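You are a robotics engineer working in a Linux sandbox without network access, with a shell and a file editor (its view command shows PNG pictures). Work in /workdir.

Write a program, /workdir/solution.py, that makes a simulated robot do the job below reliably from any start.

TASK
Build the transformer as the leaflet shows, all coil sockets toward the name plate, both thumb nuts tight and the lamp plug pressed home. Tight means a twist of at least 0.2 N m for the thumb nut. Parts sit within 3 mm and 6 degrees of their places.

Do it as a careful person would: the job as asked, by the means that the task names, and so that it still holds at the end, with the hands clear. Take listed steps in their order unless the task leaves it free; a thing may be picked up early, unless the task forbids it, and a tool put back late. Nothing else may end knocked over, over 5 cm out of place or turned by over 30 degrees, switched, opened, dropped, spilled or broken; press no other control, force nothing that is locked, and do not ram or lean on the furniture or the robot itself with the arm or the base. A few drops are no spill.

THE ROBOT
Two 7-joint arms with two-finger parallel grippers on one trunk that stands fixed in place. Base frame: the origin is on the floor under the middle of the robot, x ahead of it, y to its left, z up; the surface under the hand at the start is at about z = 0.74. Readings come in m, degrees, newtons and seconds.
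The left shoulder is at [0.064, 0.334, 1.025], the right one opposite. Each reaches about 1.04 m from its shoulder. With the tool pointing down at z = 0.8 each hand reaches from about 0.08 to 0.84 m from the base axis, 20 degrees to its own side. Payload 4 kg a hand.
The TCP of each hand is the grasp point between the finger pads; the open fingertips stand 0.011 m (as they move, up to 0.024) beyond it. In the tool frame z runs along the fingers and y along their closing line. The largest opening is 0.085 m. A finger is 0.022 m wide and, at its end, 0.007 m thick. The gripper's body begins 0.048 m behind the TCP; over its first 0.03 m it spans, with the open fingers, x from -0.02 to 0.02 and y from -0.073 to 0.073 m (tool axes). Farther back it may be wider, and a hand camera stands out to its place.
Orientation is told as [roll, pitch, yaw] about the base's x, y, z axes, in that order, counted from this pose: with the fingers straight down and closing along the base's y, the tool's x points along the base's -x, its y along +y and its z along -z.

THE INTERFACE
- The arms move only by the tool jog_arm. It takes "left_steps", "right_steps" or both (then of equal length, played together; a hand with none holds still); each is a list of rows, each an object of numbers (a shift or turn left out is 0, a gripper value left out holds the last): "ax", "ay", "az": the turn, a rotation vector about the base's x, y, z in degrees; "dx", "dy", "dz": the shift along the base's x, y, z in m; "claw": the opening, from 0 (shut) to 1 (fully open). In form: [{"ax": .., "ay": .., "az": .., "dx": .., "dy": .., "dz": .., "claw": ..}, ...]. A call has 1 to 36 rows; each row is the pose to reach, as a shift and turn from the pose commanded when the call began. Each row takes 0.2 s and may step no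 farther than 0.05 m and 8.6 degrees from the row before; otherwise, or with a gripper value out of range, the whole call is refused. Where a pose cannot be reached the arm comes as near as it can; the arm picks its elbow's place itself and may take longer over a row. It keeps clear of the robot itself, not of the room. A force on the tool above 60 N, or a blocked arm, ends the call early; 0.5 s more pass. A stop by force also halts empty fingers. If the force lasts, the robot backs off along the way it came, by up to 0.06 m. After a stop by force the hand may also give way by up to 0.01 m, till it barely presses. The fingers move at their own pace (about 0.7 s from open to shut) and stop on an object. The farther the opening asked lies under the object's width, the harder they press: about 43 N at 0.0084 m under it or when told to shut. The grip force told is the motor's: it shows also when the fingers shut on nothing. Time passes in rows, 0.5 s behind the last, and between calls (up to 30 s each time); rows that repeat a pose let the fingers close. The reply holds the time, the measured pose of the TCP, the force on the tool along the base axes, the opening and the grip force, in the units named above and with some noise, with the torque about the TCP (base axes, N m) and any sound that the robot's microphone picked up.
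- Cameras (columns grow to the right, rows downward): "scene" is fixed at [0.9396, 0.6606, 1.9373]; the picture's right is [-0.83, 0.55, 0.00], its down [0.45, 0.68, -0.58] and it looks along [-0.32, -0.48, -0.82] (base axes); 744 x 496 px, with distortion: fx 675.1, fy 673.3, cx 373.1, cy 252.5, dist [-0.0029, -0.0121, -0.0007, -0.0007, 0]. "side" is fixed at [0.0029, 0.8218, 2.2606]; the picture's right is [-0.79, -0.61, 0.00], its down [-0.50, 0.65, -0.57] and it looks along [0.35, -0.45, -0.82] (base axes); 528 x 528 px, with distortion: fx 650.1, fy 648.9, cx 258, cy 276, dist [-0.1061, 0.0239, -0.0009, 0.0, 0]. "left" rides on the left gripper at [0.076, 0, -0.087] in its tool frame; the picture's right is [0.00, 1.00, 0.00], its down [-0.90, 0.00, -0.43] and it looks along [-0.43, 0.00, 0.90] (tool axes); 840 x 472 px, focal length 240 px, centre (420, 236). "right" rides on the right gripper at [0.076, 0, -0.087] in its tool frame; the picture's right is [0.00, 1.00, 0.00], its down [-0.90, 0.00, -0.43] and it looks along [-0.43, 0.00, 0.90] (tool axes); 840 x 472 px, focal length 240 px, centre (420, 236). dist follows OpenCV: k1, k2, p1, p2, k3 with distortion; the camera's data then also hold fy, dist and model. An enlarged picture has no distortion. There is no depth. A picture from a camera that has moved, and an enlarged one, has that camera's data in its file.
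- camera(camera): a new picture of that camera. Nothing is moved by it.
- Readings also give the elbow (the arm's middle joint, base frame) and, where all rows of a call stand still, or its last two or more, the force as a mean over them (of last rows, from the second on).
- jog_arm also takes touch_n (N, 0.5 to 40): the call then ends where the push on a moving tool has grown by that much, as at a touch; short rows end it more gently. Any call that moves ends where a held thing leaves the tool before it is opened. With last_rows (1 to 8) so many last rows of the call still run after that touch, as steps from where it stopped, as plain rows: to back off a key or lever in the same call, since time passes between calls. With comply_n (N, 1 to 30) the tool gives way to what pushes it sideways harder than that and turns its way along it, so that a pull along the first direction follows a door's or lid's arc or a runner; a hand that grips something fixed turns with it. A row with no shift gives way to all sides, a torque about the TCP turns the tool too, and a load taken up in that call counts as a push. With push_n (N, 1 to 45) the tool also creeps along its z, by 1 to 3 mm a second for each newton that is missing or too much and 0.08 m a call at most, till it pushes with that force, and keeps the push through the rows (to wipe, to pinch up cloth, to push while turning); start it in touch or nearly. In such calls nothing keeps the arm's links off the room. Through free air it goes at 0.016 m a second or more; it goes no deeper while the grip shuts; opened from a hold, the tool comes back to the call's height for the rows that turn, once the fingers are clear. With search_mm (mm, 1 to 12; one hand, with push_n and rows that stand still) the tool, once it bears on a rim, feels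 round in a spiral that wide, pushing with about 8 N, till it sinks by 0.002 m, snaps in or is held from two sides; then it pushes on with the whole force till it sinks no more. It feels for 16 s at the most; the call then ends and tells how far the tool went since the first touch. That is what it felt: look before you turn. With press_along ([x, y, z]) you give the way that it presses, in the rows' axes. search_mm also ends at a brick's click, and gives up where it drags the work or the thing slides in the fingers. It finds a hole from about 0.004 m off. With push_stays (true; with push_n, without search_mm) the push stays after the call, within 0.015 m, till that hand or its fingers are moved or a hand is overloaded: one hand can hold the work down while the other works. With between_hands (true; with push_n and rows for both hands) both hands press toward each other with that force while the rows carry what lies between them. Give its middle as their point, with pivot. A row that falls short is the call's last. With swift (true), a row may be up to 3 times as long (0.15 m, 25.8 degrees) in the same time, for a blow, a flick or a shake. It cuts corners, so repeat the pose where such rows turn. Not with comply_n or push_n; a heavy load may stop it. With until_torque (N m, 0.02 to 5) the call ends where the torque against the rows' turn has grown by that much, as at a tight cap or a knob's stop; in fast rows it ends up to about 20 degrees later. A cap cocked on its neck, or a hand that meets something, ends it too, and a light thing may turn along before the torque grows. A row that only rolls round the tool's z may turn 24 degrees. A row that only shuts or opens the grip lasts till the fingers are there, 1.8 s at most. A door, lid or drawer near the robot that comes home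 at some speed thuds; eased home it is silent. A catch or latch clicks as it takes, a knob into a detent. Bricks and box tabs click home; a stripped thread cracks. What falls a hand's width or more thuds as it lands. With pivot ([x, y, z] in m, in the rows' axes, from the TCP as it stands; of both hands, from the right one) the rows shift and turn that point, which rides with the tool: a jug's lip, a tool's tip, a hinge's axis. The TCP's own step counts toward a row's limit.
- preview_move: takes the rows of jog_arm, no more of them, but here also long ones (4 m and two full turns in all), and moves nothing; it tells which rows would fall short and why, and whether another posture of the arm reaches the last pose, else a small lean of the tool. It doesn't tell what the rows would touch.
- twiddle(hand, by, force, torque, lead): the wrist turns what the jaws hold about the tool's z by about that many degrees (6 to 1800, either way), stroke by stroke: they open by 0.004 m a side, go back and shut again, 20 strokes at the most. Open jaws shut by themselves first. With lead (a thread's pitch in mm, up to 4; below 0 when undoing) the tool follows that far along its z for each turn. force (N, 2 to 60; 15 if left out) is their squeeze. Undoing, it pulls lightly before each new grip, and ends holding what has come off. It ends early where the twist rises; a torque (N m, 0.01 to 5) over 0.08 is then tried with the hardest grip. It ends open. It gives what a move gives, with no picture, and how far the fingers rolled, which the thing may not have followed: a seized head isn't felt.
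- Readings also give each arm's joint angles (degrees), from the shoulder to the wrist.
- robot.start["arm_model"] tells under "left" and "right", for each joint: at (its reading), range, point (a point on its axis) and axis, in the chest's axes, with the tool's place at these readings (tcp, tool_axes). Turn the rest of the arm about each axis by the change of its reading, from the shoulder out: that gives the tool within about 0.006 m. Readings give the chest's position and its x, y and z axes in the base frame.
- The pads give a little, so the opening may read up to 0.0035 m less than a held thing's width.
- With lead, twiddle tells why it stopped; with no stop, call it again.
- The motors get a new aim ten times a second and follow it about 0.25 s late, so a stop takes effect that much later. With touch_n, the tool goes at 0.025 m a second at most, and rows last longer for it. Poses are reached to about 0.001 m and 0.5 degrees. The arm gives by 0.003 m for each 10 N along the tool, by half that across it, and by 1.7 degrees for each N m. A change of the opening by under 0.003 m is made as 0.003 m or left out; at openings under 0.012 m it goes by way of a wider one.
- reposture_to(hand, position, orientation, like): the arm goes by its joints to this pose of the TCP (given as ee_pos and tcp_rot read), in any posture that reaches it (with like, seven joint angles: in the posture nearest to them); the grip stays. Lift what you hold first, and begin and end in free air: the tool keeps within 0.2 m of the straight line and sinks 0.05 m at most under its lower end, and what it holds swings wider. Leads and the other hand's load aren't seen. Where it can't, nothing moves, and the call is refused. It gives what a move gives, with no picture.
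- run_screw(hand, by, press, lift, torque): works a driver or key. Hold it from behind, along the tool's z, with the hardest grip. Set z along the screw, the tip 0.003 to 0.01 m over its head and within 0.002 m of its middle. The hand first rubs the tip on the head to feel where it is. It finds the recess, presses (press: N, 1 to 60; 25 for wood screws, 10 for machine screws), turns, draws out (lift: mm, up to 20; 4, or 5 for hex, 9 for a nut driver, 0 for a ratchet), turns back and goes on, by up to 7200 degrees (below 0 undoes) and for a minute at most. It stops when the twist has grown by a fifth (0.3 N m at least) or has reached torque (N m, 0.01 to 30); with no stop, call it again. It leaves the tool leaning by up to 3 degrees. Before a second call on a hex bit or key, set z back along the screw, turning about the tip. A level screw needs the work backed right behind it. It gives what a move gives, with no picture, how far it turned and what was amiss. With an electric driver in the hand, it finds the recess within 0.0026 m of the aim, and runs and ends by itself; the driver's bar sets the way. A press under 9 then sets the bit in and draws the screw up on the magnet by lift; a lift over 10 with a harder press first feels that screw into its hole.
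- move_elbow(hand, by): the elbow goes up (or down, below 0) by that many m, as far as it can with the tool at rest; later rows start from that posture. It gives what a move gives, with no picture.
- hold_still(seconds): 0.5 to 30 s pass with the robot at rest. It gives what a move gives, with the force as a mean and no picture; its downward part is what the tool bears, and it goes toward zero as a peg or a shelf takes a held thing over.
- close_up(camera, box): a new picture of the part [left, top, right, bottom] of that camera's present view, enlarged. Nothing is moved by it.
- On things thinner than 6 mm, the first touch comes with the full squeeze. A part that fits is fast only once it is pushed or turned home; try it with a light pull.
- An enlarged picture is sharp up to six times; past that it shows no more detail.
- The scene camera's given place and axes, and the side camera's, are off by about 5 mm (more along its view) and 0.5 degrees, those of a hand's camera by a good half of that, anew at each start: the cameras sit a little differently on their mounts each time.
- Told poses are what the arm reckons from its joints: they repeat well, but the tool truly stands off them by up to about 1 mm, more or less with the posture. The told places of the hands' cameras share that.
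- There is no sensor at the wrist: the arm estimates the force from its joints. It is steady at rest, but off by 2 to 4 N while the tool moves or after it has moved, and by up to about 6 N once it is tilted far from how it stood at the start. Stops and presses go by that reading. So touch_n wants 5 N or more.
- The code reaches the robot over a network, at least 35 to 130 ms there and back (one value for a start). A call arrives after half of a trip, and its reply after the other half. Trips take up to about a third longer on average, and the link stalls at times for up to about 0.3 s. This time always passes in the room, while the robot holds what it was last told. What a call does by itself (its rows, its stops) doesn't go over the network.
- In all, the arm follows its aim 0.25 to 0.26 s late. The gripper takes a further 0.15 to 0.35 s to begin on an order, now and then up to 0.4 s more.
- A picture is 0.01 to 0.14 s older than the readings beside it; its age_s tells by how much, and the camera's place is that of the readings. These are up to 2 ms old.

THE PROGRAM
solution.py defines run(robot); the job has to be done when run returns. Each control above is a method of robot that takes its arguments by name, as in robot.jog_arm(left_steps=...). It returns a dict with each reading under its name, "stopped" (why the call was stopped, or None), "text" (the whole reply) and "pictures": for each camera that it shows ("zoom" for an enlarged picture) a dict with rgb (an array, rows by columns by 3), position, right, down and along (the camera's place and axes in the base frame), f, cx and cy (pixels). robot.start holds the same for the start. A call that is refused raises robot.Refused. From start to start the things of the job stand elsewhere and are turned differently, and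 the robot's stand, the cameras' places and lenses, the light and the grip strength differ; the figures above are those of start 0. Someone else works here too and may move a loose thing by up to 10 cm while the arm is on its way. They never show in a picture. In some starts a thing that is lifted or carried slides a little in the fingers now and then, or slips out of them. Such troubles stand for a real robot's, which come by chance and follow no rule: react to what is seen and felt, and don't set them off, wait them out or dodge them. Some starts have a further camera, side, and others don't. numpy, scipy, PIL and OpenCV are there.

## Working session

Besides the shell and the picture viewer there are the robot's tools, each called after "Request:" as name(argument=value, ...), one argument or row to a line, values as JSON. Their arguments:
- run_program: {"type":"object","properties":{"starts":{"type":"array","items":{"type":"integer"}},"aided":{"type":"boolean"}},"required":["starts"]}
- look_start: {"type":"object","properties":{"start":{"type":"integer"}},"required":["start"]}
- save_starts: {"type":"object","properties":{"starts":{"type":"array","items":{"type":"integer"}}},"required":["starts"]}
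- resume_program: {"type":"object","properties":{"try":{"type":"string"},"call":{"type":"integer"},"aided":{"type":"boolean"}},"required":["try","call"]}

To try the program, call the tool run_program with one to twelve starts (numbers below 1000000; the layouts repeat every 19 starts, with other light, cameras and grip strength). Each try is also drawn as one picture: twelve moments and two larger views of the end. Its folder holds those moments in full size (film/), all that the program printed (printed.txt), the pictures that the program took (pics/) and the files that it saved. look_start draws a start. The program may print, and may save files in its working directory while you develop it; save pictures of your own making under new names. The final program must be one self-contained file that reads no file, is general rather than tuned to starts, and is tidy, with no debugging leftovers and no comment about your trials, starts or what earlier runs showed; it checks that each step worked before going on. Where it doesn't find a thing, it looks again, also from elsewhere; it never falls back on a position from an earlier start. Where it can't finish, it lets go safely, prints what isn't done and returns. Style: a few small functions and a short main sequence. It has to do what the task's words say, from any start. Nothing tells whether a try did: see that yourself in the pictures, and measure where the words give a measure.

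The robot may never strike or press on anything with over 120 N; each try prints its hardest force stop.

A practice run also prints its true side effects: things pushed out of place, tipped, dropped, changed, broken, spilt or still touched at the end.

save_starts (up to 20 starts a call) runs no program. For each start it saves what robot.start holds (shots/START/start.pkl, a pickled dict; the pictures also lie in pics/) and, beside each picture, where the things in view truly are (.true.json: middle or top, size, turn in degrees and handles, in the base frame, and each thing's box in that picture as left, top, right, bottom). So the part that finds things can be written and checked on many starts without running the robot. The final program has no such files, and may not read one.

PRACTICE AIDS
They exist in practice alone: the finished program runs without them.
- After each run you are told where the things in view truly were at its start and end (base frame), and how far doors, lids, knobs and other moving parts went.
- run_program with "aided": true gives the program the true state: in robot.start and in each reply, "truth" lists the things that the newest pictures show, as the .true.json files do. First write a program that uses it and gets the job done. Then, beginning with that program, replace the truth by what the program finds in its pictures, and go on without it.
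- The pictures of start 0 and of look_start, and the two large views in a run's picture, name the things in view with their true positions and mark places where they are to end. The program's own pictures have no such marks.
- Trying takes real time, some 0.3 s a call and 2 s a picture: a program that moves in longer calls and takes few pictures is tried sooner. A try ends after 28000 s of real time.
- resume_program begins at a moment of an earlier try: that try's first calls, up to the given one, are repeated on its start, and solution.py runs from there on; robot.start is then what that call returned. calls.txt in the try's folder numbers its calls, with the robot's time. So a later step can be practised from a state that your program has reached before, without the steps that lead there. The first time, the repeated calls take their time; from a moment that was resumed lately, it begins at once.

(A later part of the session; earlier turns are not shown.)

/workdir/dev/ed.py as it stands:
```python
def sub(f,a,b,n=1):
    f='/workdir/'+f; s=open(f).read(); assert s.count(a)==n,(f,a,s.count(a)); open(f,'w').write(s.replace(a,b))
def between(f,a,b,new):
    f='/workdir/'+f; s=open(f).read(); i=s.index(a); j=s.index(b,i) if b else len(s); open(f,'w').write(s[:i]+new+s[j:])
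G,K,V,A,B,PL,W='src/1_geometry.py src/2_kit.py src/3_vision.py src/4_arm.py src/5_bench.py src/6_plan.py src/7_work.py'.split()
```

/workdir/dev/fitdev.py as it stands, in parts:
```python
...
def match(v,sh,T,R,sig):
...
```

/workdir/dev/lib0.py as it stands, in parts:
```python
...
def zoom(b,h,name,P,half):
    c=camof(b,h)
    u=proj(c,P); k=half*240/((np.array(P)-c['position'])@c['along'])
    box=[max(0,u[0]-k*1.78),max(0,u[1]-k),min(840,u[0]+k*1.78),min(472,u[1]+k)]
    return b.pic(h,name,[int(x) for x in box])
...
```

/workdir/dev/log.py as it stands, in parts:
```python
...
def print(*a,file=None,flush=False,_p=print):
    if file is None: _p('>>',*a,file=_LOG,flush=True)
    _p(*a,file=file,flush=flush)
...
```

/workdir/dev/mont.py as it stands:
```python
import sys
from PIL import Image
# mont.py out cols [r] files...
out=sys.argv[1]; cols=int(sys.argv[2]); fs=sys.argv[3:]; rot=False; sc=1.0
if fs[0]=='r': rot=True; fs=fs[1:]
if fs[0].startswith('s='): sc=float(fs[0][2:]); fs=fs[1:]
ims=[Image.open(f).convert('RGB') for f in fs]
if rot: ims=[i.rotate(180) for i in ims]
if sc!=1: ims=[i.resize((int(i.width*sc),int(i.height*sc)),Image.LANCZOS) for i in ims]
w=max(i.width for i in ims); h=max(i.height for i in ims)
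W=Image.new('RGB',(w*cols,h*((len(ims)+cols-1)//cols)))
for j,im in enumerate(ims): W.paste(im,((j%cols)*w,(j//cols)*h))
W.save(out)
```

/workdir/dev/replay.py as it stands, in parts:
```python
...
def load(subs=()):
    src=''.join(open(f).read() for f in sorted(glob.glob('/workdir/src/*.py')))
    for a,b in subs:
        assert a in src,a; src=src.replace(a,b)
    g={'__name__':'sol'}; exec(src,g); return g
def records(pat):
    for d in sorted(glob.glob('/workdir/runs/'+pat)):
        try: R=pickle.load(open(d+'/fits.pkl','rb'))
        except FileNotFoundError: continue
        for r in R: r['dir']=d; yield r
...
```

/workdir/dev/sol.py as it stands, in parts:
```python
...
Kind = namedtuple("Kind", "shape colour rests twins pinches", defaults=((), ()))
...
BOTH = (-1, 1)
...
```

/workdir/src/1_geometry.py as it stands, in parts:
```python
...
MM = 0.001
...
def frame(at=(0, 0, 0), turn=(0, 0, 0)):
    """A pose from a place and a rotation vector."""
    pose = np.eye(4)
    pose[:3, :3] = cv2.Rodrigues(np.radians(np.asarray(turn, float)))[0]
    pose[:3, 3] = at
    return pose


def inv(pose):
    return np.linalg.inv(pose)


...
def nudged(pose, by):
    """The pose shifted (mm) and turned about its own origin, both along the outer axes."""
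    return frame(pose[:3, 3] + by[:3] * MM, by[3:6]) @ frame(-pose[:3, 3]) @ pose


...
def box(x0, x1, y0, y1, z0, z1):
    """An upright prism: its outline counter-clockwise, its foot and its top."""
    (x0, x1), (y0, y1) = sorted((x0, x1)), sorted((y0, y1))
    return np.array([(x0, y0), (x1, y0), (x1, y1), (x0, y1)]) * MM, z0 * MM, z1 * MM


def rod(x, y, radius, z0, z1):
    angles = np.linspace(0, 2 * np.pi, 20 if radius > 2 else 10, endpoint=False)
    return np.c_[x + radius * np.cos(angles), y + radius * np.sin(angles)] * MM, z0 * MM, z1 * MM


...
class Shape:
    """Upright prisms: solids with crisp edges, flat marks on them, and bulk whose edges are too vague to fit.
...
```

```bash
cd /workdir/dev && cat > e4.py <<'E'
from ed import *
between(K,'PLUG = Kind(','            "light", [inv','''PLUG = Kind(Shape([box(-8.7, 8.7, -18.8, 18.8, 0, 19.8), rod(0, 0, 5.5, 19.8, 25)] + [rod(0, s * 9.5, 2, -14.5, 0) for s in BOTH],
                  bulk=[rod(0, 0, 4.1, 25, 35)], eggs=[(30.2, 5.9, 7.4)], most=26),
''')
E
python3 e4.py; python3 hold2.py '021_*' PLUG | cut -c1-170;  python3 hold2.py '021_*' CORE,RED,GREEN,YELLOW,YOKE,BAR,NUT > /tmp/h.txt; python3 - <<'E'
import re,numpy as np,collections
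np.set_printoptions(precision=2,suppress=True)
D=collections.defaultdict(list)
for l in open('/tmp/h.txt'):
    m=re.match(r'(\d+) (\w+)\s+(\w+)\s+kept q(\S+) e\s*(\S+) \[(.*?)\] \| slid(\d+) q(\S+) e\s*(\S+) \| loose q(\S+) e\s*(\S+) \[(.*?)\]',l)
    k=list(map(float,m[6].split())); lo=list(map(float,m[12].split())); 
    if abs(np.array(lo)).max()>1.7 or 'SLID' in l: print(l.strip()[:150]); continue
    D[m[2],m[3]].append([float(m[4]),float(m[10]),*k,*lo])
for k,v in D.items(): v=np.array(v); print(k,len(v),v.mean(0),v.std(0))
E
```

```text
19 PLUG pick  kept q0.66 e 86 [-0.1 -0.1 -0. ] | slid2 q0.71 e 87 | loose q0.70 e 89 [-0.9  0.9 -0.5] 
19 PLUG hover kept q0.54 e 56 [-0.1 -0.   0.1] | slid2 q0.38 e 27 | loose q0.55 e 58 [-0.5  0.6  0.6] 
26 PLUG pick  kept q0.79 e 88 [-0.4 -0.2  0.1] | slid2 q0.37 e 21 | loose q0.83 e 89 [-1.5  1.1 -1.2] 
26 PLUG hover kept q0.61 e 73 [-0.1 -0.1 -0. ] | slid2 q0.55 e 74 | loose q0.65 e 74 [-0.4  0.2 -0.5] 
34 PLUG pick  kept q0.75 e 94 [-0.3 -0.3  0. ] | slid2 q0.38 e 22 | loose q0.85 e 95 [-0.9  0.1 -1. ] 
34 PLUG hover kept q0.65 e 68 [-0.1 -0.1 -0. ] | slid2 q0.51 e 68 | loose q0.64 e 67 [ 0.2 -0.6 -0.2] 
38 PLUG pick  kept q0.59 e 75 [ 0.   0.1 -0. ] | slid2 q0.66 e 80 | loose q0.67 e 79 [-0.9  1.3 -0.6] 
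38 PLUG hover kept q0.54 e 55 [-0.   0.   0.1] | slid2 q0.48 e 46 | loose q0.57 e 66 [ 0.9 -0.2 -3.3] 
39 PLUG pick  kept q0.75 e 98 [-0.3 -0.2  0.1] | slid2 q0.44 e 31 | loose q0.87 e 97 [-1.2  0.5 -1.1] 
39 PLUG hover kept q0.66 e 75 [-0.1 -0.1 -0. ] | slid2 q0.58 e 77 | loose q0.66 e 77 [-0.4  0.1 -0.9] 
40 PLUG pick  kept q0.57 e 62 [ 0.2  0.2 -0.1] | slid2 q0.62 e 73 | loose q0.74 e105 [-0.3  1.5  1.6] 
40 PLUG hover kept q0.56 e 52 [-0. -0.  0.] | slid4 q0.27 e  6 | loose q0.66 e 69 [-1.2  2.4  0.6] 
41 PLUG pick  kept q0.68 e 93 [0.1 0.1 0.1] | slid2 q0.71 e 95 | loose q0.78 e 97 [-0.3  0.3  2. ] 
41 PLUG pick  kept q0.74 e108 [-0.1 -0.1  0.1] | slid2 q0.72 e108 | loose q0.80 e107 [-0.9  1.1  1.2] 
41 PLUG hover kept q0.50 e 75 [-0.1 -0.  -0.1] | slid2 q0.27 e -7 | loose q0.63 e 76 [-1.1  1.8 -1.3] 
42 PLUG pick  kept q0.71 e 94 [-0.3 -0.2  0.1] | slid2 q0.32 e 21 | loose q0.82 e 93 [-1.6  1.3 -1.3] 
42 PLUG hover kept q0.63 e 76 [-0.1 -0.1 -0. ] | slid2 q0.57 e 75 | loose q0.63 e 76 [-0.6  0.4 -0.8] 
43 PLUG pick  kept q0.70 e 88 [-0.2 -0.1  0.1] | slid2 q0.71 e 98 | loose q0.71 e100 [-1.1  1.1 -0.2] 
43 PLUG hover kept q0.63 e 77 [-0.1 -0.   0.1] | slid2 q0.45 e 54 | loose q0.62 e 77 [-0.4  0.5  1.2] 
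44 PLUG pick  kept q0.63 e 79 [-0.   0.   0.1] | slid2 q0.30 e 13 | loose q0.78 e 84 [-1.5  1.9 -0.3] 
44 PLUG hover kept q0.56 e 68 [-0.1  0.   0.4] | slid2 q0.62 e 73 | loose q0.63 e 74 [-1.6  2.3 -0.7] 
45 PLUG pick  kept q0.67 e 85 [ 0.  0. -0.] | slid2 q0.67 e 94 | loose q0.69 e 98 [-0.7  1.1 -0.8] 
45 PLUG hover kept q0.48 e 52 [-0.1 -0.1  0.1] | slid2 q0.30 e 12 | loose q0.53 e 54 [-0.3  0.6  2.9] 
45 PLUG hover kept q0.52 e 68 [-0.2 -0.1  0.2] | slid2 q0.34 e 17 | loose q0.52 e 56 [-0.5  0.5  2.6] 
45 PLUG hover kept q0.53 e 71 [ 0.1  0.  -0.1] | slid2 q0.37 e 10 | loose q0.60 e 70 [0.7 1.2 6.4] 
45 PLUG pick  kept q0.61 e 72 [ 0.   0.1 -0. ] | slid2 q0.45 e 68 | loose q0.62 e 80 [-0.4  0.7 -0.4] 
45 PLUG pick  kept q0.68 e 90 [-0. -0. -0.] | slid2 q0.68 e 96 | loose q0.76 e105 [-0.6  1.8  4.6] 
45 PLUG hover kept q0.34 e 26 [-0.1 -0.   0. ] | slid2 q0.30 e 26 | loose q0.50 e 50 [-2.5  4.   2. ] 
46 PLUG pick  kept q0.68 e 83 [-0.3 -0.1  0. ] | slid2 q0.31 e 13 | loose q0.71 e 94 [-1.4  1.  -0. ] 
46 PLUG pick  kept q0.32 e 23 [-0.2 -0.2 -0.1] | slid2 q0.47 e 75 | loose q0.67 e 84 [-2.4  6.2 -1.3] SLID
46 PLUG hover kept q0.37 e 46 [-0.2 -0.1  0.2] | slid6 q0.62 e 64 | loose q0.64 e 57 [-2.3  2.6  0. ] SLID
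19 YELL hover kept q0.26 e-25 [0. 0. 0.] | slid8 q0.72 e159 | loose q0.93 e151 [-0.1  6.3 -0.7] SLID
26 YELL hover kept q0.32 e 14 [-0.1 -0.   0.1] | slid4 q0.90 e149 | loose q0.90 e149 [-0.8  3.9  0.1] SLID
34 CORE hover kept q0.47 e 55 [-0.   0.  -0.4] | slid4 q0.68 e 82 | loose q0.67 e 80 [-0.2  3.2 -0.6] SLID
34 YOKE hover kept q0.67 e 34 [ 0.2  0.1 -0.3] | slid2 q0.80 e 48 | loose q0.80 e 48 [-0.2  2.1 -0.4] SLID
34 NUT  pick  kept q0.78 e 65 [ 0.  -0.   0.1] | slid2 q0.64 e 64 | loose q0.91 e 65 [ 1.3 -1.6  1.9]
39 NUT  pick  kept q0.86 e 62 [0.1 0.1 0.1] | slid2 q0.79 e 63 | loose q0.85 e 63 [ 0.5 -0.1  1.8]
42 NUT  pick  kept q0.78 e 54 [0.2 0.1 0.1] | slid2 q0.72 e 54 | loose q0.80 e 54 [ 1.  -0.7  1.9]
43 YELL hover kept q0.26 e-14 [-0.  -0.  -0.1] | slid6 q0.82 e147 | loose q0.91 e146 [ 0.1  5.1 -1.2] SLID
46 CORE pick  kept q0.54 e 46 [-0.  -0.  -0.3] | slid4 q0.46 e 33 | loose q0.66 e 72 [ 0.3 -2.9  0.2]
46 CORE hover kept q0.49 e 36 [ 0. -0. -0.] | slid2 q0.40 e 40 | loose q0.64 e 66 [ 0.5 -3.1  0.2]
46 RED  pick  kept q0.61 e 67 [-0.1 -0.2  0.4] | slid2 q0.44 e 24 | loose q0.87 e102 [ 1.  -2.4 -0.3]
46 RED  hover kept q0.60 e 54 [-0.  -0.1  0.2] | slid2 q0.34 e 12 | loose q0.76 e 89 [ 1.1 -2.2 -0.8]
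46 YOKE pick  kept q0.74 e 38 [-0.2 -0.1  0.2] | slid2 q0.51 e 36 | loose q0.83 e 51 [ 0.3 -2.3 -0.5]
46 YOKE hover kept q0.69 e 34 [-0.  -0.1  0. ] | slid2 q0.56 e 33 | loose q0.81 e 46 [ 0.5 -2.2 -0.7]
46 NUT  pick  kept q0.65 e 52 [-0.2 -0.3 -0.1] | slid2 q0.37 e 19 | loose q0.82 e 57 [ 2.6 -3.6  1.6]
46 NUT  pick  kept q0.81 e 63 [0.2 0.1 0. ] | slid2 q0.76 e 63 | loose q0.91 e 64 [ 1.4 -1.1  2.4]
46 NUT  pick  kept q0.77 e 66 [ 0.4  0.3 -0.1] | slid2 q0.90 e 66 | loose q0.94 e 66 [-0.   1.5  1.6] SLID
('CORE', 'pick') 12 [ 0.7   0.74 -0.12 -0.04  0.03 -0.31  0.31  0.17] [0.03 0.03 0.18 0.08 0.13 0.35 0.59 0.32]
('CORE', 'hover') 10 [ 0.65  0.67 -0.04  0.03 -0.17 -0.31  0.54 -0.04] [0.05 0.05 0.05 0.05 0.11 0.14 0.47 0.25]
('RED', 'pick') 11 [ 0.77  0.81 -0.16  0.   -0.05 -0.51  0.34 -0.14] [0.08 0.04 0.11 0.12 0.16 0.32 0.4  0.14]
('RED', 'hover') 11 [ 0.73  0.76 -0.05  0.07 -0.04 -0.36  0.39 -0.08] [0.07 0.05 0.05 0.06 0.06 0.3  0.31 0.17]
('GREE', 'pick') 16 [ 0.8   0.82 -0.12  0.04 -0.1  -0.49  0.49 -0.34] [0.04 0.04 0.15 0.09 0.11 0.33 0.29 0.12]
('GREE', 'hover') 12 [ 0.75  0.77 -0.07  0.04 -0.1  -0.35  0.42 -0.32] [0.05 0.04 0.07 0.06 0.07 0.18 0.2  0.13]
('YELL', 'pick') 12 [ 0.91  0.91  0.02  0.03 -0.11 -0.02  0.08 -0.23] [0.03 0.03 0.15 0.08 0.1  0.29 0.24 0.13]
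('YOKE', 'pick') 11 [ 0.8   0.81 -0.08  0.03 -0.04 -0.31  0.47 -0.37] [0.07 0.06 0.13 0.1  0.14 0.26 0.46 0.19]
('YOKE', 'hover') 10 [ 0.81  0.82 -0.02  0.09 -0.08 -0.27  0.65 -0.59] [0.03 0.03 0.04 0.05 0.12 0.18 0.36 0.16]
('BAR', 'pick') 12 [ 0.86  0.89  0.08  0.03 -0.18  0.2   0.52 -0.6 ] [0.03 0.04 0.2  0.05 0.17 0.31 0.43 0.53]
('BAR', 'hover') 12 [0.84 0.85 0.02 0.   0.04 0.02 0.48 0.37] [0.05 0.05 0.06 0.   0.08 0.15 0.47 0.26]
('NUT', 'pick') 22 [ 0.84  0.88 -0.05 -0.04  0.1   0.7  -0.9   1.3 ] [0.04 0.02 0.17 0.13 0.09 0.41 0.31 0.28]
('NUT', 'hover') 24 [ 0.81  0.85  0.01 -0.    0.09  0.55 -0.6   1.28] [0.04 0.03 0.04 0.02 0.05 0.29 0.33 0.23]
('YELL', 'hover') 9 [ 0.89  0.9  -0.04  0.   -0.04 -0.12  0.09 -0.12] [0.01 0.02 0.07 0.09 0.07 0.14 0.19 0.19]
```

```bash
cd /workdir && for d in runs/021_*; do echo "$d"; grep -E "fit (PADS|BASE q)" $d/log.txt | head -6 | grep -E "PADS" | sed -E 's/PADS\+BASE\+PADS\+BASE/ALL/; s/ n=.*//' | tr -s ' ' | cut -c1-150; done | head -64; python3 dev/mont.py /tmp/m.jpg 4 s=0.55 $(ls runs/021_start46/f0[0-3]*_{PADS,BASE}.jpg | sort | head -8)
```

```text
runs/021_start19
 fit PADS+PADS q=0.66 x=[ 0.74 1.2 0.82 -0.11 0.23 0.03 0. 0. 0. 0. 0. 0. ]
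 fit ALL q=0.43 x=[-0.11 -0.02 -0.1 -0.02 0.1 0. -0.09 -0.27 0.25 0.05 0.05 0.03]
 fit PADS+PADS q=0.68 x=[ 0.52 -0.66 -2.68 -0.13 -0.1 -0.05 0. 0. 0. 0. 0. 0. ]
 fit ALL q=0.50 x=[ 0.29 -0.19 0.29 -0.08 -0.23 -0.03 -0.3 0.77 0.1 0.08 0.12 0.06]
runs/021_start26
 fit PADS+PADS q=0.68 x=[ 0.99 -2.45 -0.43 0.13 0.04 0.02 0. 0. 0. 0. 0. 0. ]
 fit ALL q=0.39 x=[ 0.2 -0.05 0.21 -0.02 -0.16 -0.01 -0.05 0.47 0.34 0.05 0.02 -0.01]
 fit PADS+PADS q=0.71 x=[ 0.28 -0.45 -0.52 0.18 0.07 -0.12 0. 0. 0. 0. 0. 0. ]
 fit ALL q=0.49 x=[ 0.07 -0.1 0.11 -0.06 -0.09 -0.02 -0.21 0.34 0.01 0.02 0.08 0.06]
runs/021_start34
 fit PADS+PADS q=0.66 x=[ 2.04 -1.1 -7.56 -0.01 -0.01 -0.12 0. 0. 0. 0. 0. 0. ]
 fit ALL q=0.43 x=[ 0.14 -0.05 0.13 -0.02 -0.11 -0.01 -0.11 0.35 0.22 0.05 0.06 0.05]
 fit PADS+PADS q=0.74 x=[-1.47 1.98 2.92 0.19 0.03 0.13 0. 0. 0. 0. 0. 0. ]
 fit ALL q=0.54 x=[ 0.16 0.19 0.14 0.06 -0.12 0.06 0.07 0.34 0.02 0.1 0.11 -0. ]
runs/021_start38
 fit PADS+PADS q=0.66 x=[-2.2 0.32 -4.23 0.23 -0.1 -0.17 0. 0. 0. 0. 0. 0. ]
 fit ALL q=0.40 x=[ 0.38 0.1 0.33 0.05 -0.28 0.01 0.14 1.18 -0.23 0.03 0.01 -0.01]
 fit PADS+PADS q=0.66 x=[ 1.27 -1.05 -0.59 -0.01 0.11 0.12 0. 0. 0. 0. 0. 0. ]
 fit ALL q=0.42 x=[-0.02 0.12 0.02 0.04 -0.01 0.03 0.07 0.06 0.09 0.02 0.05 0.01]
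runs/021_start39
 fit PADS+PADS q=0.68 x=[ 1.39 -1.71 -1.88 0.2 0.06 0.08 0. 0. 0. 0. 0. 0. ]
 fit ALL q=0.43 x=[ 0.07 0.05 0.05 0.02 -0.05 0.01 0.08 0.08 0.34 0.01 0.02 0.01]
 fit PADS+PADS q=0.75 x=[-0.74 -2.59 2.57 -0.06 0.23 -0.13 0. 0. 0. 0. 0. 0. ]
 fit ALL q=0.51 x=[-0.03 -0.14 -0.05 -0.04 0.03 -0.05 -0.13 -0.1 0.04 0.02 0.06 0.07]
runs/021_start40
 fit PADS+PADS q=0.70 x=[ 0.23 1.9 -3.55 0.02 0.05 -0.16 0. 0. 0. 0. 0. 0. ]
 fit ALL q=0.50 x=[ 0.11 -0.07 0.07 -0.04 -0.07 -0. -0.18 0.16 0.4 -0.04 0.04 -0.01]
 fit PADS+PADS q=0.69 x=[ 0.56 1.31 -0.42 0.05 0.12 -0.02 0. 0. 0. 0. 0. 0. ]
 fit ALL q=0.48 x=[ 0.02 0.19 0.02 0.09 -0.02 0.04 0.18 -0.05 0.43 -0.07 0.07 -0.01]
runs/021_start41
 fit PADS+PADS q=0.79 x=[-1.53 -0.08 6.64 -0.04 0.3 0.03 0. 0. 0. 0. 0. 0. ]
 fit ALL q=0.49 x=[-0.08 -0.07 -0.13 -0.05 0.1 -0.01 -0.07 -0.33 -0.24 0.04 0.06 0.06]
 fit PADS+PADS q=0.75 x=[-0.71 3.16 0.74 -0. -0.02 -0.01 0. 0. 0. 0. 0. 0. ]
 fit ALL q=0.51 x=[ 0.1 0.01 0.07 0.01 -0.06 -0.01 -0.04 0.15 0.22 0.03 0.06 -0.01]
runs/021_start42
 fit PADS+PADS q=0.68 x=[ 0.89 -0.9 -3.18 0.14 -0.05 0.22 0. 0. 0. 0. 0. 0. ]
 fit ALL q=0.49 x=[ 0.2 0.21 0.25 0.06 -0.19 0.07 0.13 0.58 0.27 0.06 -0. -0.04]
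 fit PADS+PADS q=0.70 x=[ 0.74 0.64 0.82 0.07 0.09 -0.04 0. 0. 0. 0. 0. 0. ]
 fit ALL q=0.53 x=[ 0.06 0.07 0.06 0.03 -0.04 0.02 0.07 0.16 -0.04 0.05 0.02 0. ]
runs/021_start43
 fit PADS+PADS q=0.74 x=[ 0.21 1.56 2.92 0.16 0.08 -0.08 0. 0. 0. 0. 0. 0. ]
 fit ALL q=0.50 x=[ 0.06 0.17 0.08 0.09 -0.05 0.03 0.22 0.13 0.24 0.04 0.05 0.01]
 fit PADS+PADS q=0.70 x=[-1.76 1.45 -0.18 0.07 0.18 -0. 0. 0. 0. 0. 0. 0. ]
 fit ALL q=0.54 x=[-0.1 0.13 -0.06 0.07 0.05 0.03 0.21 -0.09 -0.18 0. 0.06 0.04]
runs/021_start44
 fit PADS+PADS q=0.69 x=[ 1.49 0.86 -3.06 0.12 0.12 -0.16 0. 0. 0. 0. 0. 0. ]
 fit ALL q=0.49 x=[ 0.01 -0.02 -0.02 -0.01 0. -0.01 -0.07 -0.07 0.18 -0. 0.1 0.05]
 fit PADS+PADS q=0.70 x=[-0.24 2.57 -2.9 -0.05 0.1 0.27 0. 0. 0. 0. 0. 0. ]
 fit ALL q=0.53 x=[-0.02 0.12 -0.04 0.02 0.03 0.05 0.01 -0.14 0.01 -0.01 0.08 0. ]
runs/021_start45
 fit PADS+PADS q=0.69 x=[-0.99 -1.07 -2.29 -0.03 0.17 -0.01 0. 0. 0. 0. 0. 0. ]
 fit ALL q=0.46 x=[-0.06 -0.06 -0.06 -0.03 0.05 -0.01 -0.12 -0.14 0.01 0.02 0.07 0.03]
 fit PADS+PADS q=0.69 x=[ 2.87 -0.71 -0.61 0.12 0.2 -0.17 0. 0. 0. 0. 0. 0. ]
 fit ALL q=0.43 x=[ 0.01 -0.1 0.01 -0.01 -0.01 -0.04 -0.04 -0.04 0.27 -0.03 0.05 0.06]
runs/021_start46
 fit PADS+PADS q=0.74 x=[ 2.54 -1.44 3.43 0.02 -0.02 -0.08 0. 0. 0. 0. 0. 0. ]
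 fit ALL q=0.52 x=[ 0.26 -0.08 0.3 -0.05 -0.22 -0.01 -0.2 0.71 0.05 0.08 0.07 0.02]
 fit PADS+PADS q=0.74 x=[-4.71 -1.92 1.39 0.03 -0.07 -0.05 0. 0. 0. 0. 0. 0. ]
 fit ALL q=0.47 x=[ 0.4 0.07 2.28 -0.04 -0.4 0.06 -0.25 1.62 -1.75 -0.02 0.11 -0.1 ]
```

View /tmp/m.jpg

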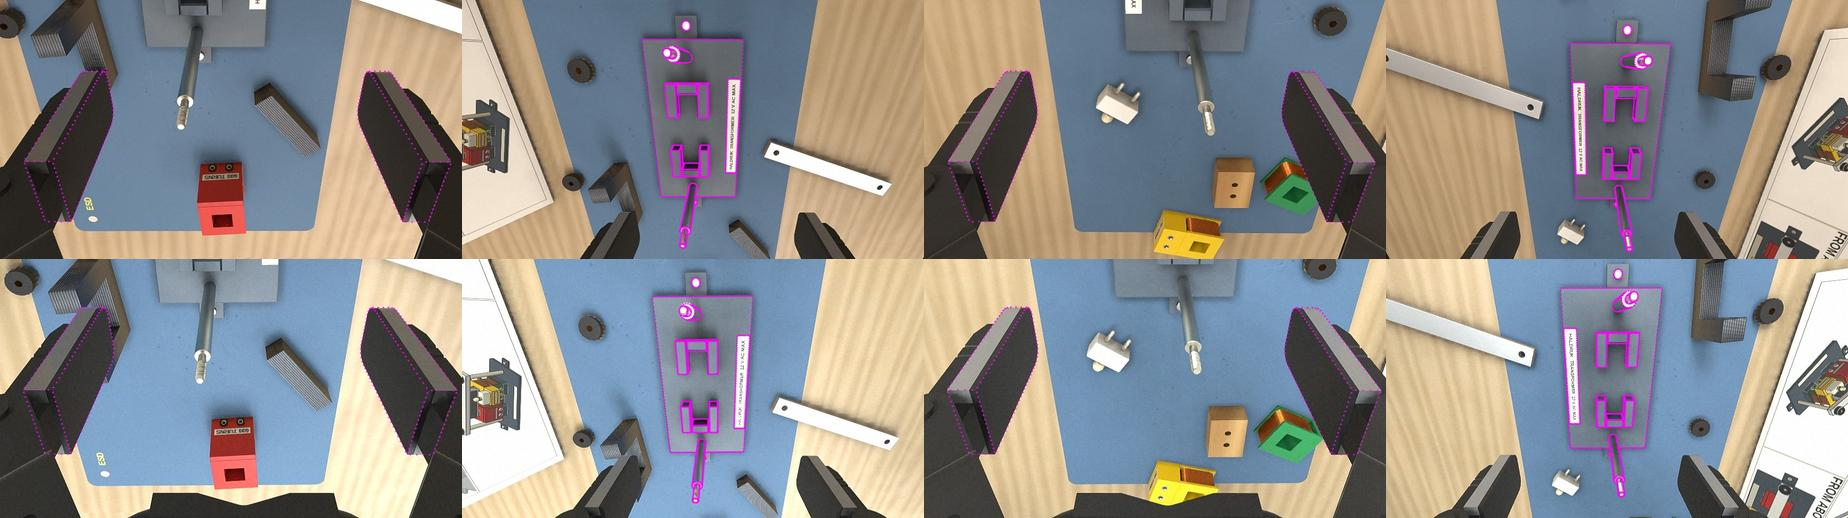

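```bash
cd /workdir && ls runs/021_start46/pics | head -20; cat $(ls runs/021_start46/pics/*zoom*.json | head -1) | head -c 900; echo; head -40 runs/021_start46/log.txt | cut -c1-150; ls dev
```

```text
000_left.json
000_left.png
000_right.json
000_right.png
000_scene.json
000_scene.png
000_side.json
000_side.png
008_left.json
008_left.png
011_left.json
011_left.png
014_zoom.json
014_zoom.png
015_zoom.json
015_zoom.png
019_zoom.json
019_zoom.png
020_zoom.json
020_zoom.png
{"position": [0.6029, -0.0326, 1.0273], "right": [-1.0, 0.0012, 0.0015], "down": [0.0017, 0.903, 0.4297], "along": [-0.0009, 0.4297, -0.903], "f": 637.1, "cx": 421.3, "cy": 5.5, "age_s": 0.124}
       truth horseshoe core (731, 135, 776) 96.0 (90, 20, 72) {'tilt': 0, 'foot_top_z': [0.74, 0.812]}
       truth red coil (614, 331, 764) 4.0 (48, 55, 48) {'tilt': 0, 'foot_top_z': [0.74, 0.788]}
       truth green coil (761, -242, 752) 61.0 (48, 55, 24) {'tilt': 0, 'foot_top_z': [0.74, 0.764]}
       truth yellow coil (643, -336, 752) -105.0 (48, 76, 24) {'tilt': 0, 'foot_top_z': [0.74, 0.764]}
       truth iron yoke (546, 230, 750) -52.0 (90, 20, 20) {'tilt': 0, 'foot_top_z': [0.74, 0.76]}
       truth clamp bar (445, 98, 745) -19.0 (190, 22, 10) {'tilt': 0, 'foot_top_z': [0.74, 0.75]}
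       truth thumb nut (805, 117, 747) -115.0 (26, 26, 14) {'tilt': 0, 'foot_top_z': [0.74, 0.754]}
       truth thumb nut (756, -28, 747) 165.0 (26, 26, 14) {'tilt': 0, 'foot_top_z': [0.74, 0.754]}
       truth lamp plug (563, -125, 749) -35.0 (38, 18, 51) {'tilt': 90, 'foot_top_z': [0.74, 0.758]}
       truth blue resistor (537, 657, 765) -90.0 (18, 38, 41) {'tilt': 0, 'foot_top_z': [0.745, 0.786]}
  #1 t7.0 l repo {'hand': 'left'} -> [ 299.5  459.9 1050.2] [   0.     0.2 -179.9] F[ 2.2 -0.1  0.3] M[-0.13  0.3  -0.09] g85.0/0.0 q[-26, -4, 2, 110,
  #2 t13.8 r repo {'hand': 'right'} -> [ 300.6 -460.2 1050. ] [  0.1  -0.2 180. ] F[ 1.6 -0.4 -0.3] M[0.07 0.42 0.05] g85.0/0.1 q[-28, -4, 0, 109, 0, 
  #3 t17.1 l jog_13  -> [ 412.9  255.2 1043.1] [  0.1  -0.3 180. ] F[ 0.6  2.2 -1.2] M[-0.36  0.09 -0.18] g85.0/0.1 q[-3, 9, -18, 97, 3, 74, -15] L0.1
  #4 t19.4 l jog_9  -> [ 460.6  169.7 1039.7] [   0.1   -0.3 -180. ] F[ 0.9  1.6 -0.4] M[-0.31  0.11 -0.19] g85.0/0.1 q[6, 19, -22, 86, 7, 76, -28] L0
  #5 look left f=240
       truth transformer leaflet (945, -55, 873) -89.0 (420, 193, 265) {'tilt': 0, 'foot_top_z': [0.74, 1.005]}
  #6 t22.7 l jog_13  -> [ 659.8  170.1 1039.5] [   0.   15. -180.] F[ 0.   1.6 -0.2] M[-0.31  0.18 -0.1 ] g85.0/0.3 q[9, 35, -16, 63, 16, 70, -25] L0.
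  #7 t23.7 l jog_2  -> [ 659.6  170.  1039.8] [   0.   15. -180.] F[ 0.   1.6 -0.2] M[-0.32  0.19 -0.11] g85.0/0.0 q[9, 35, -16, 63, 16, 70, -25] L0.2
  #8 look left f=240
       truth lamp holder (690, -240, 750) -90.0 (60, 40, 20) {'tilt': 0, 'foot_top_z': [0.74, 0.76]}
  #9 t28.8 l jog_18  -> [602.7  43.5 940.1] [ 0.1  0.1 89.9] F[ 1.9  0.3 -0.8] M[-0.09  0.56 -0.17] g85.0/0.1 q[14, 51, -36, 54, 27, 82, 48] L0.31 
  #10 look left f=637
  #11 look left f=402
  #12 t33.6 l jog_20  -> [602.   42.7 939.4] [  -0.1   -0.1 -133. ] F[ 1.5  1.  -1.3] M[-0.19  0.22 -0.2 ] g85.0/0.1 q[25, 47, -6, 55, 4, 78, -77] L0.
  #13 t36.1 l jog_10  -> [602.2  42.3 939.8] [ -0.3  -0.  -89.9] F[ 2.   0.9 -0.4] M[-0.15  0.17  0.01] g85.0/0.1 q[29, 47, 2, 54, -2, 79, -117] L0.38
  #14 look left f=637
  #15 look left f=401
     fit PADS+PADS q=0.74 x=[ 2.54 -1.44  3.43  0.02 -0.02 -0.08  0.    0.    0.    0.    0.    0.  ] n=508 0.2s
     fit BASE q=0.48 x=[ 2.24 -2.19 -0.31 -0.02  0.04 -0.12] n=1428 0.3s
     fit PADS+BASE+PADS+BASE q=0.52 x=[ 0.26 -0.08  0.3  -0.05 -0.22 -0.01 -0.2   0.71  0.05  0.08  0.07  0.02] n=3366 0.7s
  #16 t42.5 l jog_22  -> [ 366.5  367.1 1030.4] [   0.3    0.  -160. ] F[ 1.1 -1.4 -1.5] M[ 0.18  0.34 -0.22] g85.0/0.0 q[-9, 2, -2, 108, 0, 70, -13] 
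  #17 t45.0 l jog_10  -> [ 299.4  459.6 1050.5] [   0.2    0.2 -179.8] F[2.  0.6 0.4] M[-0.17  0.38 -0.14] g85.0/0.1 q[-19, -4, 10, 110, 0, 74, 28] L0
  #18 t48.2 r jog_13  -> [ 412.5 -254.1 1043.6] [   0.1    0.1 -179.9] F[ 0.4 -0.6 -1.1] M[ 0.05  0.14 -0.1 ] g85.0/0.1 q[-5, 9, -20, 98, 3, 74, -16] 
  #19 t50.6 r jog_9  -> [ 459.5 -169.3 1040.4] [   0.     0.1 -179.9] F[-0.1 -0.1  0.1] M[-0.09  0.    0.07] g85.0/0.2 q[6, 19, -22, 86, 7, 76, -29] L
  #20 look right f=240
  #21 t53.8 r jog_13  -> [ 660.2 -170.7 1039.7] [  -0.2   15.  -179.9] F[1.2 1.5 1.4] M[-0.15  0.3  -0.03] g85.0/0.0 q[8, 35, -17, 63, 16, 70, -24] L0
  #22 t55.0 r jog_3  -> [ 659.9 -170.8 1040.1] [  -0.2   15.1 -179.9] F[1.4 1.3 1.5] M[-0.08  0.33 -0.03] g85.0/0.0 q[8, 35, -17, 63, 16, 70, -24] L0.
  #23 look right f=240
  #24 t59.5 r jog_12  -> [618.5   5.4 962.7] [  0.3   2.7 103.6] F[ 1.3  0.7 -1.3] M[-0.1   0.24 -0.11] g85.0/0.0 q[32, 55, 0, 34, 3, 92, -108] L0.34 
  #25 t61.3 r jog_6  -> [611.4  36.9 938.9] [ 0.2 -0.2 89.7] F[1.  0.  0.7] M[0.08 0.29 0.05] g85.0/0.0 q[34, 56, 1, 36, -1, 88, -123] L0.35 
arm.py
arm_ns.py
build.sh
chk.py
chk2.py
col.py
collect.py
ds.py
e1.py
e2.py
e3.py
e4.py
ed.py
elb.py
ev1.py
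ev2.py
ev3.py
ev4.py
ev5.py
ev6.py
fitbase.py
fitbase2.py
fitdev.py
fitpad.py
fitparts.py
geo.py
hold2.py
holds.py
lab.py
lab2.py
lib0.py
log.py
mont.py
ov.py
pl.py
pl2.py
plugfit.py
qq.sh
qs.py
replay.py
resume.sh
sol.py
sum.sh
sv.py
svv.py
t_drop.py
t_nut.py
t_six.py
t_stock.py
t_survey.py
t_twist.py
topng.py
tri.py
truth.py
```

```bash
cd /workdir/dev && cat > cal.py <<'E'
from replay import *
import json,re,types
np.set_printoptions(precision=2,suppress=True,linewidth=200)
OLD=load()
NEW=load([("nudged(arm.mount, x[:6])) @ pose","frame(x[:3] * MM, x[3:6]) @ arm.mount) @ pose"),("arm.mount, arm.base = nudged(arm.mount, x[:6]),","arm.mount, arm.base = frame(x[:3] * MM, x[3:6]) @ arm.mount,"),("(1, 1, 1, 0.4, 0.4, 0.4, 2, 2, 2, 0.1, 0.1, 0.6)","(0.15, 0.15, 0.15, 0.3, 0.5, 0.3, 2, 2, 1, 0.1, 0.1, 0.6)")])
def pic(f):
    j=json.load(open(f)); j['rgb']=cv2.imread(f[:-4]+'png')[:,:,::-1]; return j
rng=np.random.default_rng(0)
for d in sorted(sum((glob.glob('/workdir/runs/'+p) for p in sys.argv[1:]),[])):
    zs=sorted(glob.glob(d+'/pics/*zoom.json'))[:8]
    bases=[r['guess'] for r in records(d.split('/')[-1]) if r['shape']=='BASE'][:2]
    if len(bases)<2: continue
    for k in(0,1):
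        out=[]
        for g in(OLD,NEW):
            P=iter([pic(f) for f in zs[4*k:4*k+4]])
            arm=types.SimpleNamespace(mount=g['CAMERA'],base=bases[k],pose=np.eye(4)); arm.look=lambda p,arm=arm,g=g,P=P:g['View'](next(P),arm.mount,.085)
            qs=[]; f0=g['fit']
            def f(s,sp): r=f0(s,sp); qs.append(r[1]); return r
            g['fit']=f; g['calibrate'](types.SimpleNamespace(travel=lambda *a:0),arm); g['fit']=f0
            out.append((arm.mount@np.linalg.inv(g['CAMERA']),arm.base,qs))
        (m0,b0,q0),(m1,b1,q1)=out
        print(d[-11:],k,f'q {q0[-1]:.3f} {q1[-1]:.3f}','dm',(m1-m0)[:3,3]*1e3,OLD['turn_of'](m1)-OLD['turn_of'](m0),'db',(b1-b0)[:3,3]*1e3,'z',round(b1[2,3]*1e3,1),'rot',OLD['turn_of'](m1),flush=True)
E
time python3 cal.py '021_*' '019_*' | cut -c1-170
```

```text
019_start19 0 q 0.430 0.430 dm [-0.01  0.   -0.01] [ 0.01  0.   -0.  ] db [0.02 0.01 0.05] z 739.6 rot [-0.09  0.34  0.05]
019_start19 1 q 0.519 0.520 dm [0.02 0.   0.01] [ 0. -0. -0.] db [ 0.    0.01 -0.06] z 739.2 rot [-0.19 -0.3  -0.09]
019_start21 0 q 0.536 0.537 dm [ 0.01 -0.   -0.  ] [ 0.   -0.01 -0.  ] db [0.   0.01 0.  ] z 740.0 rot [ 0.39  0.01 -0.18]
019_start21 1 q 0.490 0.490 dm [-0.   -0.    0.01] [-0.    0.    0.01] db [-0.01  0.    0.06] z 739.8 rot [0.   0.08 0.14]
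019_start22 0 q 0.477 0.475 dm [-0.01 -0.01  0.02] [-0.    0.   -0.01] db [ 0.01  0.02 -0.19] z 739.6 rot [-0.02 -0.09  0.18]
019_start22 1 q 0.413 0.412 dm [ 0.01 -0.    0.  ] [-0.01  0.   -0.01] db [-0.02  0.02  0.09] z 738.7 rot [0.22 0.07 0.01]
019_start24 0 q 0.449 0.451 dm [ 0.03 -0.01  0.02] [ 0.01 -0.02 -0.02] db [ 0.01  0.04 -0.07] z 739.5 rot [ 0.04 -0.08 -0.04]
019_start24 1 q 0.396 0.395 dm [-0.01  0.   -0.  ] [ 0.  0. -0.] db [ 0.    0.01 -0.04] z 739.4 rot [ 0.09  0.23 -0.07]
019_start25 0 q 0.459 0.458 dm [ 0.02 -0.   -0.01] [ 0.   -0.02 -0.  ] db [ 0.02  0.08 -0.05] z 739.5 rot [ 0.03 -0.   -0.19]
019_start25 1 q 0.493 0.496 dm [ 0.  0. -0.] [ 0. -0.  0.] db [ 0.    0.   -0.13] z 739.9 rot [ 0.1   0.12 -0.1 ]
019_start26 0 q 0.386 0.382 dm [ 0.01 -0.01  0.02] [-0.01  0.02 -0.02] db [-0.02 -0.06  0.19] z 739.3 rot [ 0.08 -0.1  -0.  ]
019_start26 1 q 0.492 0.492 dm [ 0.01 -0.    0.02] [-0.   -0.   -0.01] db [-0.    0.   -0.02] z 739.9 rot [ 0.1  -0.02 -0.14]
019_start28 0 q 0.506 0.506 dm [ 0.03 -0.01  0.01] [-0.   -0.   -0.01] db [ 0.    0.03 -0.12] z 738.5 rot [-0.12 -0.05  0.27]
019_start28 1 q 0.517 0.517 dm [-0.02  0.    0.02] [0.   0.01 0.01] db [-0.    0.   -0.05] z 739.8 rot [ 0.03  0.33 -0.26]
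019_start31 0 q 0.449 0.454 dm [-0.03 -0.01  0.02] [-0.01  0.01 -0.01] db [-0.04  0.   -0.02] z 737.6 rot [-0.03  0.2   0.05]
019_start31 1 q 0.538 0.537 dm [ 0.01  0.   -0.01] [-0. -0. -0.] db [-0.   -0.    0.01] z 740.3 rot [ 0.22  0.16 -0.12]
019_start32 0 q 0.428 0.437 dm [ 0.01 -0.    0.  ] [ 0.01 -0.   -0.  ] db [-0.04  0.01  0.04] z 739.6 rot [-0.24  0.17  0.05]
019_start32 1 q 0.497 0.499 dm [ 0.01 -0.    0.  ] [ 0. -0. -0.] db [-0.    0.02 -0.04] z 739.1 rot [-0.11 -0.01  0.04]
019_start34 0 q 0.430 0.424 dm [ 0.02 -0.01  0.03] [-0.   -0.   -0.01] db [ 0.02 -0.   -0.11] z 740.1 rot [-0.06 -0.17 -0.15]
019_start34 1 q 0.538 0.541 dm [ 0.01 -0.    0.01] [-0.    0.   -0.01] db [ 0.    0.02 -0.04] z 740.7 rot [ 0.24 -0.11  0.17]
019_start35 0 q 0.402 0.416 dm [ 0.01 -0.01  0.01] [ 0.   -0.07 -0.  ] db [0.01 0.2  0.12] z 739.4 rot [ 0.25 -0.19 -0.09]
019_start35 1 q 0.463 0.463 dm [ 0.01  0.   -0.03] [-0.    0.    0.01] db [-0.01 -0.   -0.04] z 739.7 rot [-0.13  0.03  0.04]
019_start37 0 q 0.553 0.553 dm [-0.   -0.    0.01] [-0.   -0.   -0.01] db [-0.  0.  0.] z 740.5 rot [-0.09  0.    0.  ]
019_start37 1 q 0.395 0.394 dm [ 0.01 -0.   -0.  ] [ 0.   -0.   -0.01] db [0.01 0.01 0.02] z 739.6 rot [-0.07  0.13  0.05]
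021_start19 0 q 0.433 0.431 dm [-0.02 -0.01 -0.04] [ 0.01 -0.    0.  ] db [ 0.07 -0.01 -0.37] z 739.7 rot [-0.12  0.33  0.04]
021_start19 1 q 0.505 0.504 dm [0.03 0.01 0.01] [ 0.01 -0.01  0.  ] db [-0.   -0.02  0.11] z 739.5 rot [-0.2  -0.34 -0.09]
021_start26 0 q 0.392 0.391 dm [0.01 0.   0.01] [0.02 0.01 0.01] db [ 0.01 -0.01 -0.28] z 739.3 rot [ 0.12 -0.11  0.01]
021_start26 1 q 0.495 0.494 dm [ 0.03 -0.01  0.  ] [-0.   -0.01 -0.01] db [-0.    0.01  0.03] z 740.0 rot [ 0.12 -0.02 -0.15]
021_start34 0 q 0.425 0.427 dm [ 0.02 -0.    0.01] [-0.   -0.02 -0.  ] db [0.01 0.05 0.01] z 740.3 rot [-0.04 -0.15 -0.13]
021_start34 1 q 0.539 0.539 dm [ 0.   -0.01  0.  ] [-0.    0.01 -0.01] db [0.   0.02 0.01] z 740.7 rot [ 0.25 -0.08  0.18]
021_start38 0 q 0.397 0.413 dm [ 0.03 -0.    0.02] [-0.   -0.06  0.  ] db [-0.01 -0.16  0.1 ] z 738.9 rot [ 0.28 -0.45 -0.16]
021_start38 1 q 0.417 0.416 dm [ 0.01 -0.01 -0.01] [-0.01 -0.01 -0.01] db [-0.    0.01  0.03] z 739.8 rot [0.02 0.09 0.14]
021_start39 0 q 0.427 0.424 dm [-0.01  0.01  0.01] [0.01 0.02 0.  ] db [-0.    0.04 -0.29] z 739.2 rot [0.23 0.02 0.09]
021_start39 1 q 0.512 0.513 dm [-0.01  0.    0.01] [-0.    0.01 -0.  ] db [-0.01 -0.01  0.02] z 740.6 rot [-0.1   0.28 -0.17]
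021_start40 0 q 0.504 0.506 dm [ 0.   -0.    0.02] [ 0.    0.   -0.01] db [-0.01  0.01 -0.03] z 739.7 rot [-0.02 -0.02 -0.17]
021_start40 1 q 0.479 0.482 dm [0.   0.   0.01] [ 0.01 -0.    0.01] db [ 0.01 -0.01  0.01] z 740.0 rot [0.14 0.1  0.03]
021_start41 0 q 0.491 0.493 dm [-0.02 -0.   -0.  ] [0.   0.01 0.  ] db [-0.01  0.01 -0.01] z 739.6 rot [-0.08  0.41  0.02]
021_start41 1 q 0.510 0.511 dm [ 0.   -0.    0.01] [-0. -0.  0.] db [ 0.   -0.   -0.01] z 739.9 rot [ 0.   -0.09 -0.02]
021_start42 0 q 0.493 0.495 dm [ 0.03 -0.   -0.  ] [-0.   -0.01 -0.01] db [-0.01  0.   -0.06] z 740.7 rot [ 0.2  -0.25  0.28]
021_start42 1 q 0.533 0.532 dm [0.   0.   0.01] [0. 0. 0.] db [ 0.   -0.01 -0.01] z 740.1 rot [ 0.1   0.05 -0.02]
021_start43 0 q 0.497 0.498 dm [-0.  0. -0.] [-0.  0.  0.] db [ 0.01 -0.   -0.12] z 739.6 rot [ 0.25  0.04 -0.05]
021_start43 1 q 0.542 0.543 dm [ 0.01  0.01 -0.01] [ 0. -0.  0.] db [-0.   -0.    0.01] z 739.0 rot [0.14 0.24 0.03]
021_start44 0 q 0.488 0.488 dm [-0.01  0.    0.01] [0.   0.01 0.  ] db [-0.02  0.   -0.12] z 738.6 rot [ 0.11  0.13 -0.17]
021_start44 1 q 0.526 0.525 dm [-0.    0.    0.01] [ 0.    0.   -0.01] db [ 0.    0.   -0.02] z 740.0 rot [-0.03  0.13  0.32]
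021_start45 0 q 0.460 0.456 dm [-0.01  0.   -0.01] [-0.  0. -0.] db [ 0.01  0.   -0.09] z 739.6 rot [-0.06  0.23 -0.02]
021_start45 1 q 0.434 0.437 dm [-0.    0.01  0.  ] [0.01 0.02 0.01] db [-0.01  0.07 -0.15] z 739.5 rot [ 0.13  0.21 -0.2 ]
021_start46 0 q 0.516 0.519 dm [ 0.02 -0.01  0.01] [-0.01 -0.   -0.01] db [-0.    0.02  0.03] z 739.8 rot [-0.04 -0.24 -0.1 ]
021_start46 1 q 0.470 0.505 dm [ 0.09 -0.05 -1.79] [-0.02 -0.06 -0.1 ] db [ 0.01 -0.08  1.94] z 738.4 rot [-0.03 -0.53 -0.09]
real	1m23.650s
user	2m42.275s
sys	0m1.227s
```

```bash
cd /workdir && for n in core "red coil" "green coil" "yellow coil" yoke "clamp bar" "left nut"; do echo -n "$n: "; grep -h "^built $n" runs/021_*/log.txt runs/019_*/log.txt | sed -E 's/built [a-z ]+//' | python3 -c "
import sys,re,numpy as np
np.set_printoptions(precision=2,suppress=True)
v=np.array([[float(x) for x in re.findall(r'-?[\d.]+',l)] for l in sys.stdin]); print(len(v),v.mean(0),v.std(0),abs(v-np.median(v,0)).max(0))"; done; awk '/^== yoke/{f=1} /^== left nut/{f=0} f' runs/021_start34/log.txt | grep -E "yoke|touch|best|fit " | sed -E 's/ q\[[^]]*\]//' | cut -c1-200 | tail -22
```

```text
core: 24 [-0.05  0.05 11.9   0.14  0.23  0.01] [0.22 0.1  0.42 0.1  0.39 0.27] [0.4  0.25 1.25 0.22 0.8  0.61]
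red coil: 24 [ 0.08 35.04 31.24  0.03 -0.14  0.12] [0.2  0.21 0.41 0.16 0.25 0.31] [0.45 0.5  1.   0.33 0.66 0.77]
green coil: 24 [  0.18 -35.03  30.71  -0.02  -0.03  -0.01] [0.26 0.18 0.61 0.13 0.26 0.26] [0.7  0.25 1.35 0.31 0.84 0.41]
yellow coil: 24 [  0.14 -35.02  55.41  -0.01  -0.01  -0.06] [0.25 0.28 0.47 0.11 0.14 0.33] [0.65 0.6  1.1  0.41 0.34 0.76]
yoke: 23 [ 0.19 -0.   83.97  0.01  0.   -0.02] [0.4  0.73 0.05 0.03 0.01 0.18] [1.   1.6  0.1  0.07 0.02 0.55]
clamp bar: 23 [  0.25  -0.14 103.79  -0.08   0.1   -0.04] [0.37 0.33 0.4  0.17 0.17 0.17] [0.9  0.9  0.8  0.41 0.36 0.43]
left nut: 22 [ -0.02  82.06 114.06  -0.01  -0.07  -0.08] [0.19 0.2  0.6  0.09 0.23 0.42] [0.6  0.5  1.1  0.2  0.63 1.05]
   plan yoke at [417.   63.  740.1] [  0.05   0.   179.11]: right w20 [417.   63.  768.4] [ 0.   -0.   89.11] -> [584.1  -8.7 853. ] [ -0.16   0.06 -89.98] 0.0s
  #111 t239.8 r jog_14 {'touch_n': 10} -> [416.6  62.7 768.4] [-0.1 -0.  88.9] F[ 0.7 -0.9  1.9] M[0.23 0.23 0.03] g38.1/0.1 L0.46 
     best YOKE of 5 #0 q=0.82 e=48/23 [-0.5 -0.1 29.2] [179.74  -0.09  89.91] d=[-0.45 -0.1   0.92] 0.7s
       truth iron yoke (418, 62, 785) 89.0 (90, 20, 20) {'tilt': 0, 'foot_top_z': [0.775, 0.795]}
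       truth iron yoke (545, 9, 865) -134.0 (90, 20, 20) {'tilt': 1, 'foot_top_z': [0.855, 0.876]}
       truth iron yoke (585, -7, 863) -90.0 (90, 20, 20) {'tilt': 1, 'foot_top_z': [0.852, 0.873]}
     best YOKE of 5 #0 q=0.82 e=48/35 [-0.6 -0.1 31.2] [179.52  -0.17  90.04] d=[-0.05  0.04  1.91] 0.4s
     fit BASE+CORE+RED+GREEN+YELLOW q=0.60 x=[ 0.21 -0.65 -0.   -0.01  0.02 -0.02] n=368 0.2s
       truth iron yoke (585, -10, 841) -90.0 (90, 20, 20) {'tilt': 1, 'foot_top_z': [0.83, 0.852]}
       truth iron yoke (585, -9, 834) -90.0 (90, 20, 20) {'tilt': 0, 'foot_top_z': [0.824, 0.845]}
  #119 t256.0 r jog_7 {'touch_n': 18} -> [584.1  -8.5 855.2] [ -0.1   0.2 -89.8] F[-0.2  0.5  1.1] M[-0.03  0.09 -0.07] g20.0/36.9 L0.30 
     fit BASE+CORE+RED+GREEN+YELLOW q=0.71 x=[-0.01 -0.69  0.11 -0.02  0.03  0.03] n=454 0.4s
     best YOKE of 1 #0 q=0.88 e=54/-999 [583.8  -7.7 824.7] [ 0.11  0.18 -0.05] d=[-0.22  1.67 -0.06] 0.1s
built yoke [-0.2  1.7 83.9] [ 0.02 -0.01 -0.11]
     best BAR of 4 #0 q=0.96 e=59/59 [478.4  50.1 740.5] [ -0.     0.   166.96] d=[ 1.26 -1.74 -0.16] 0.4s
  #127 t273.3 r jog_14 {'touch_n': 10} -> [478.3  47.5 767.7] [   0.    10.  -103.2] F[ 0.  -0.4  3.2] M[-0.08  0.08  0.03] g30.5/0.0 L0.32 
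     best BAR of 5 #2 q=0.90 e=34/20 [-3.  -0.  30.1] [-170.34   -0.05  -89.77] d=[-1.12 -0.05  2.81] 0.2s
     best BAR of 5 #1 q=0.84 e=32/11 [-3.2 -0.  29.6] [-170.6    -0.03  -89.82] d=[-0.18  0.03 -0.57] 0.2s
     fit BASE+CORE+RED+GREEN+YELLOW+YOKE q=0.59 x=[-0.   -0.4  -0.19  0.18 -0.   -0.02] n=396 0.3s
  #134 t286.6 r jog_13 {'touch_n': 18} -> [583.6 -10.8 872.5] [ -0.1   9.9 -89.8] F[ 2.1 -1.5  2.3] M[0.35 0.32 0.13] g21.9/36.9 L0.25 
     fit BASE+CORE+RED+GREEN+YELLOW+YOKE q=0.61 x=[ 0.28 -0.21  0.44  0.16  0.06 -0.06] n=649 0.3s
     best BAR of 5 #0 q=0.79 e=48/14 [583.9  -8.7 845.1] [ 0.53 -0.   -0.04] d=[-0.6   0.47  0.01] 0.2s
```

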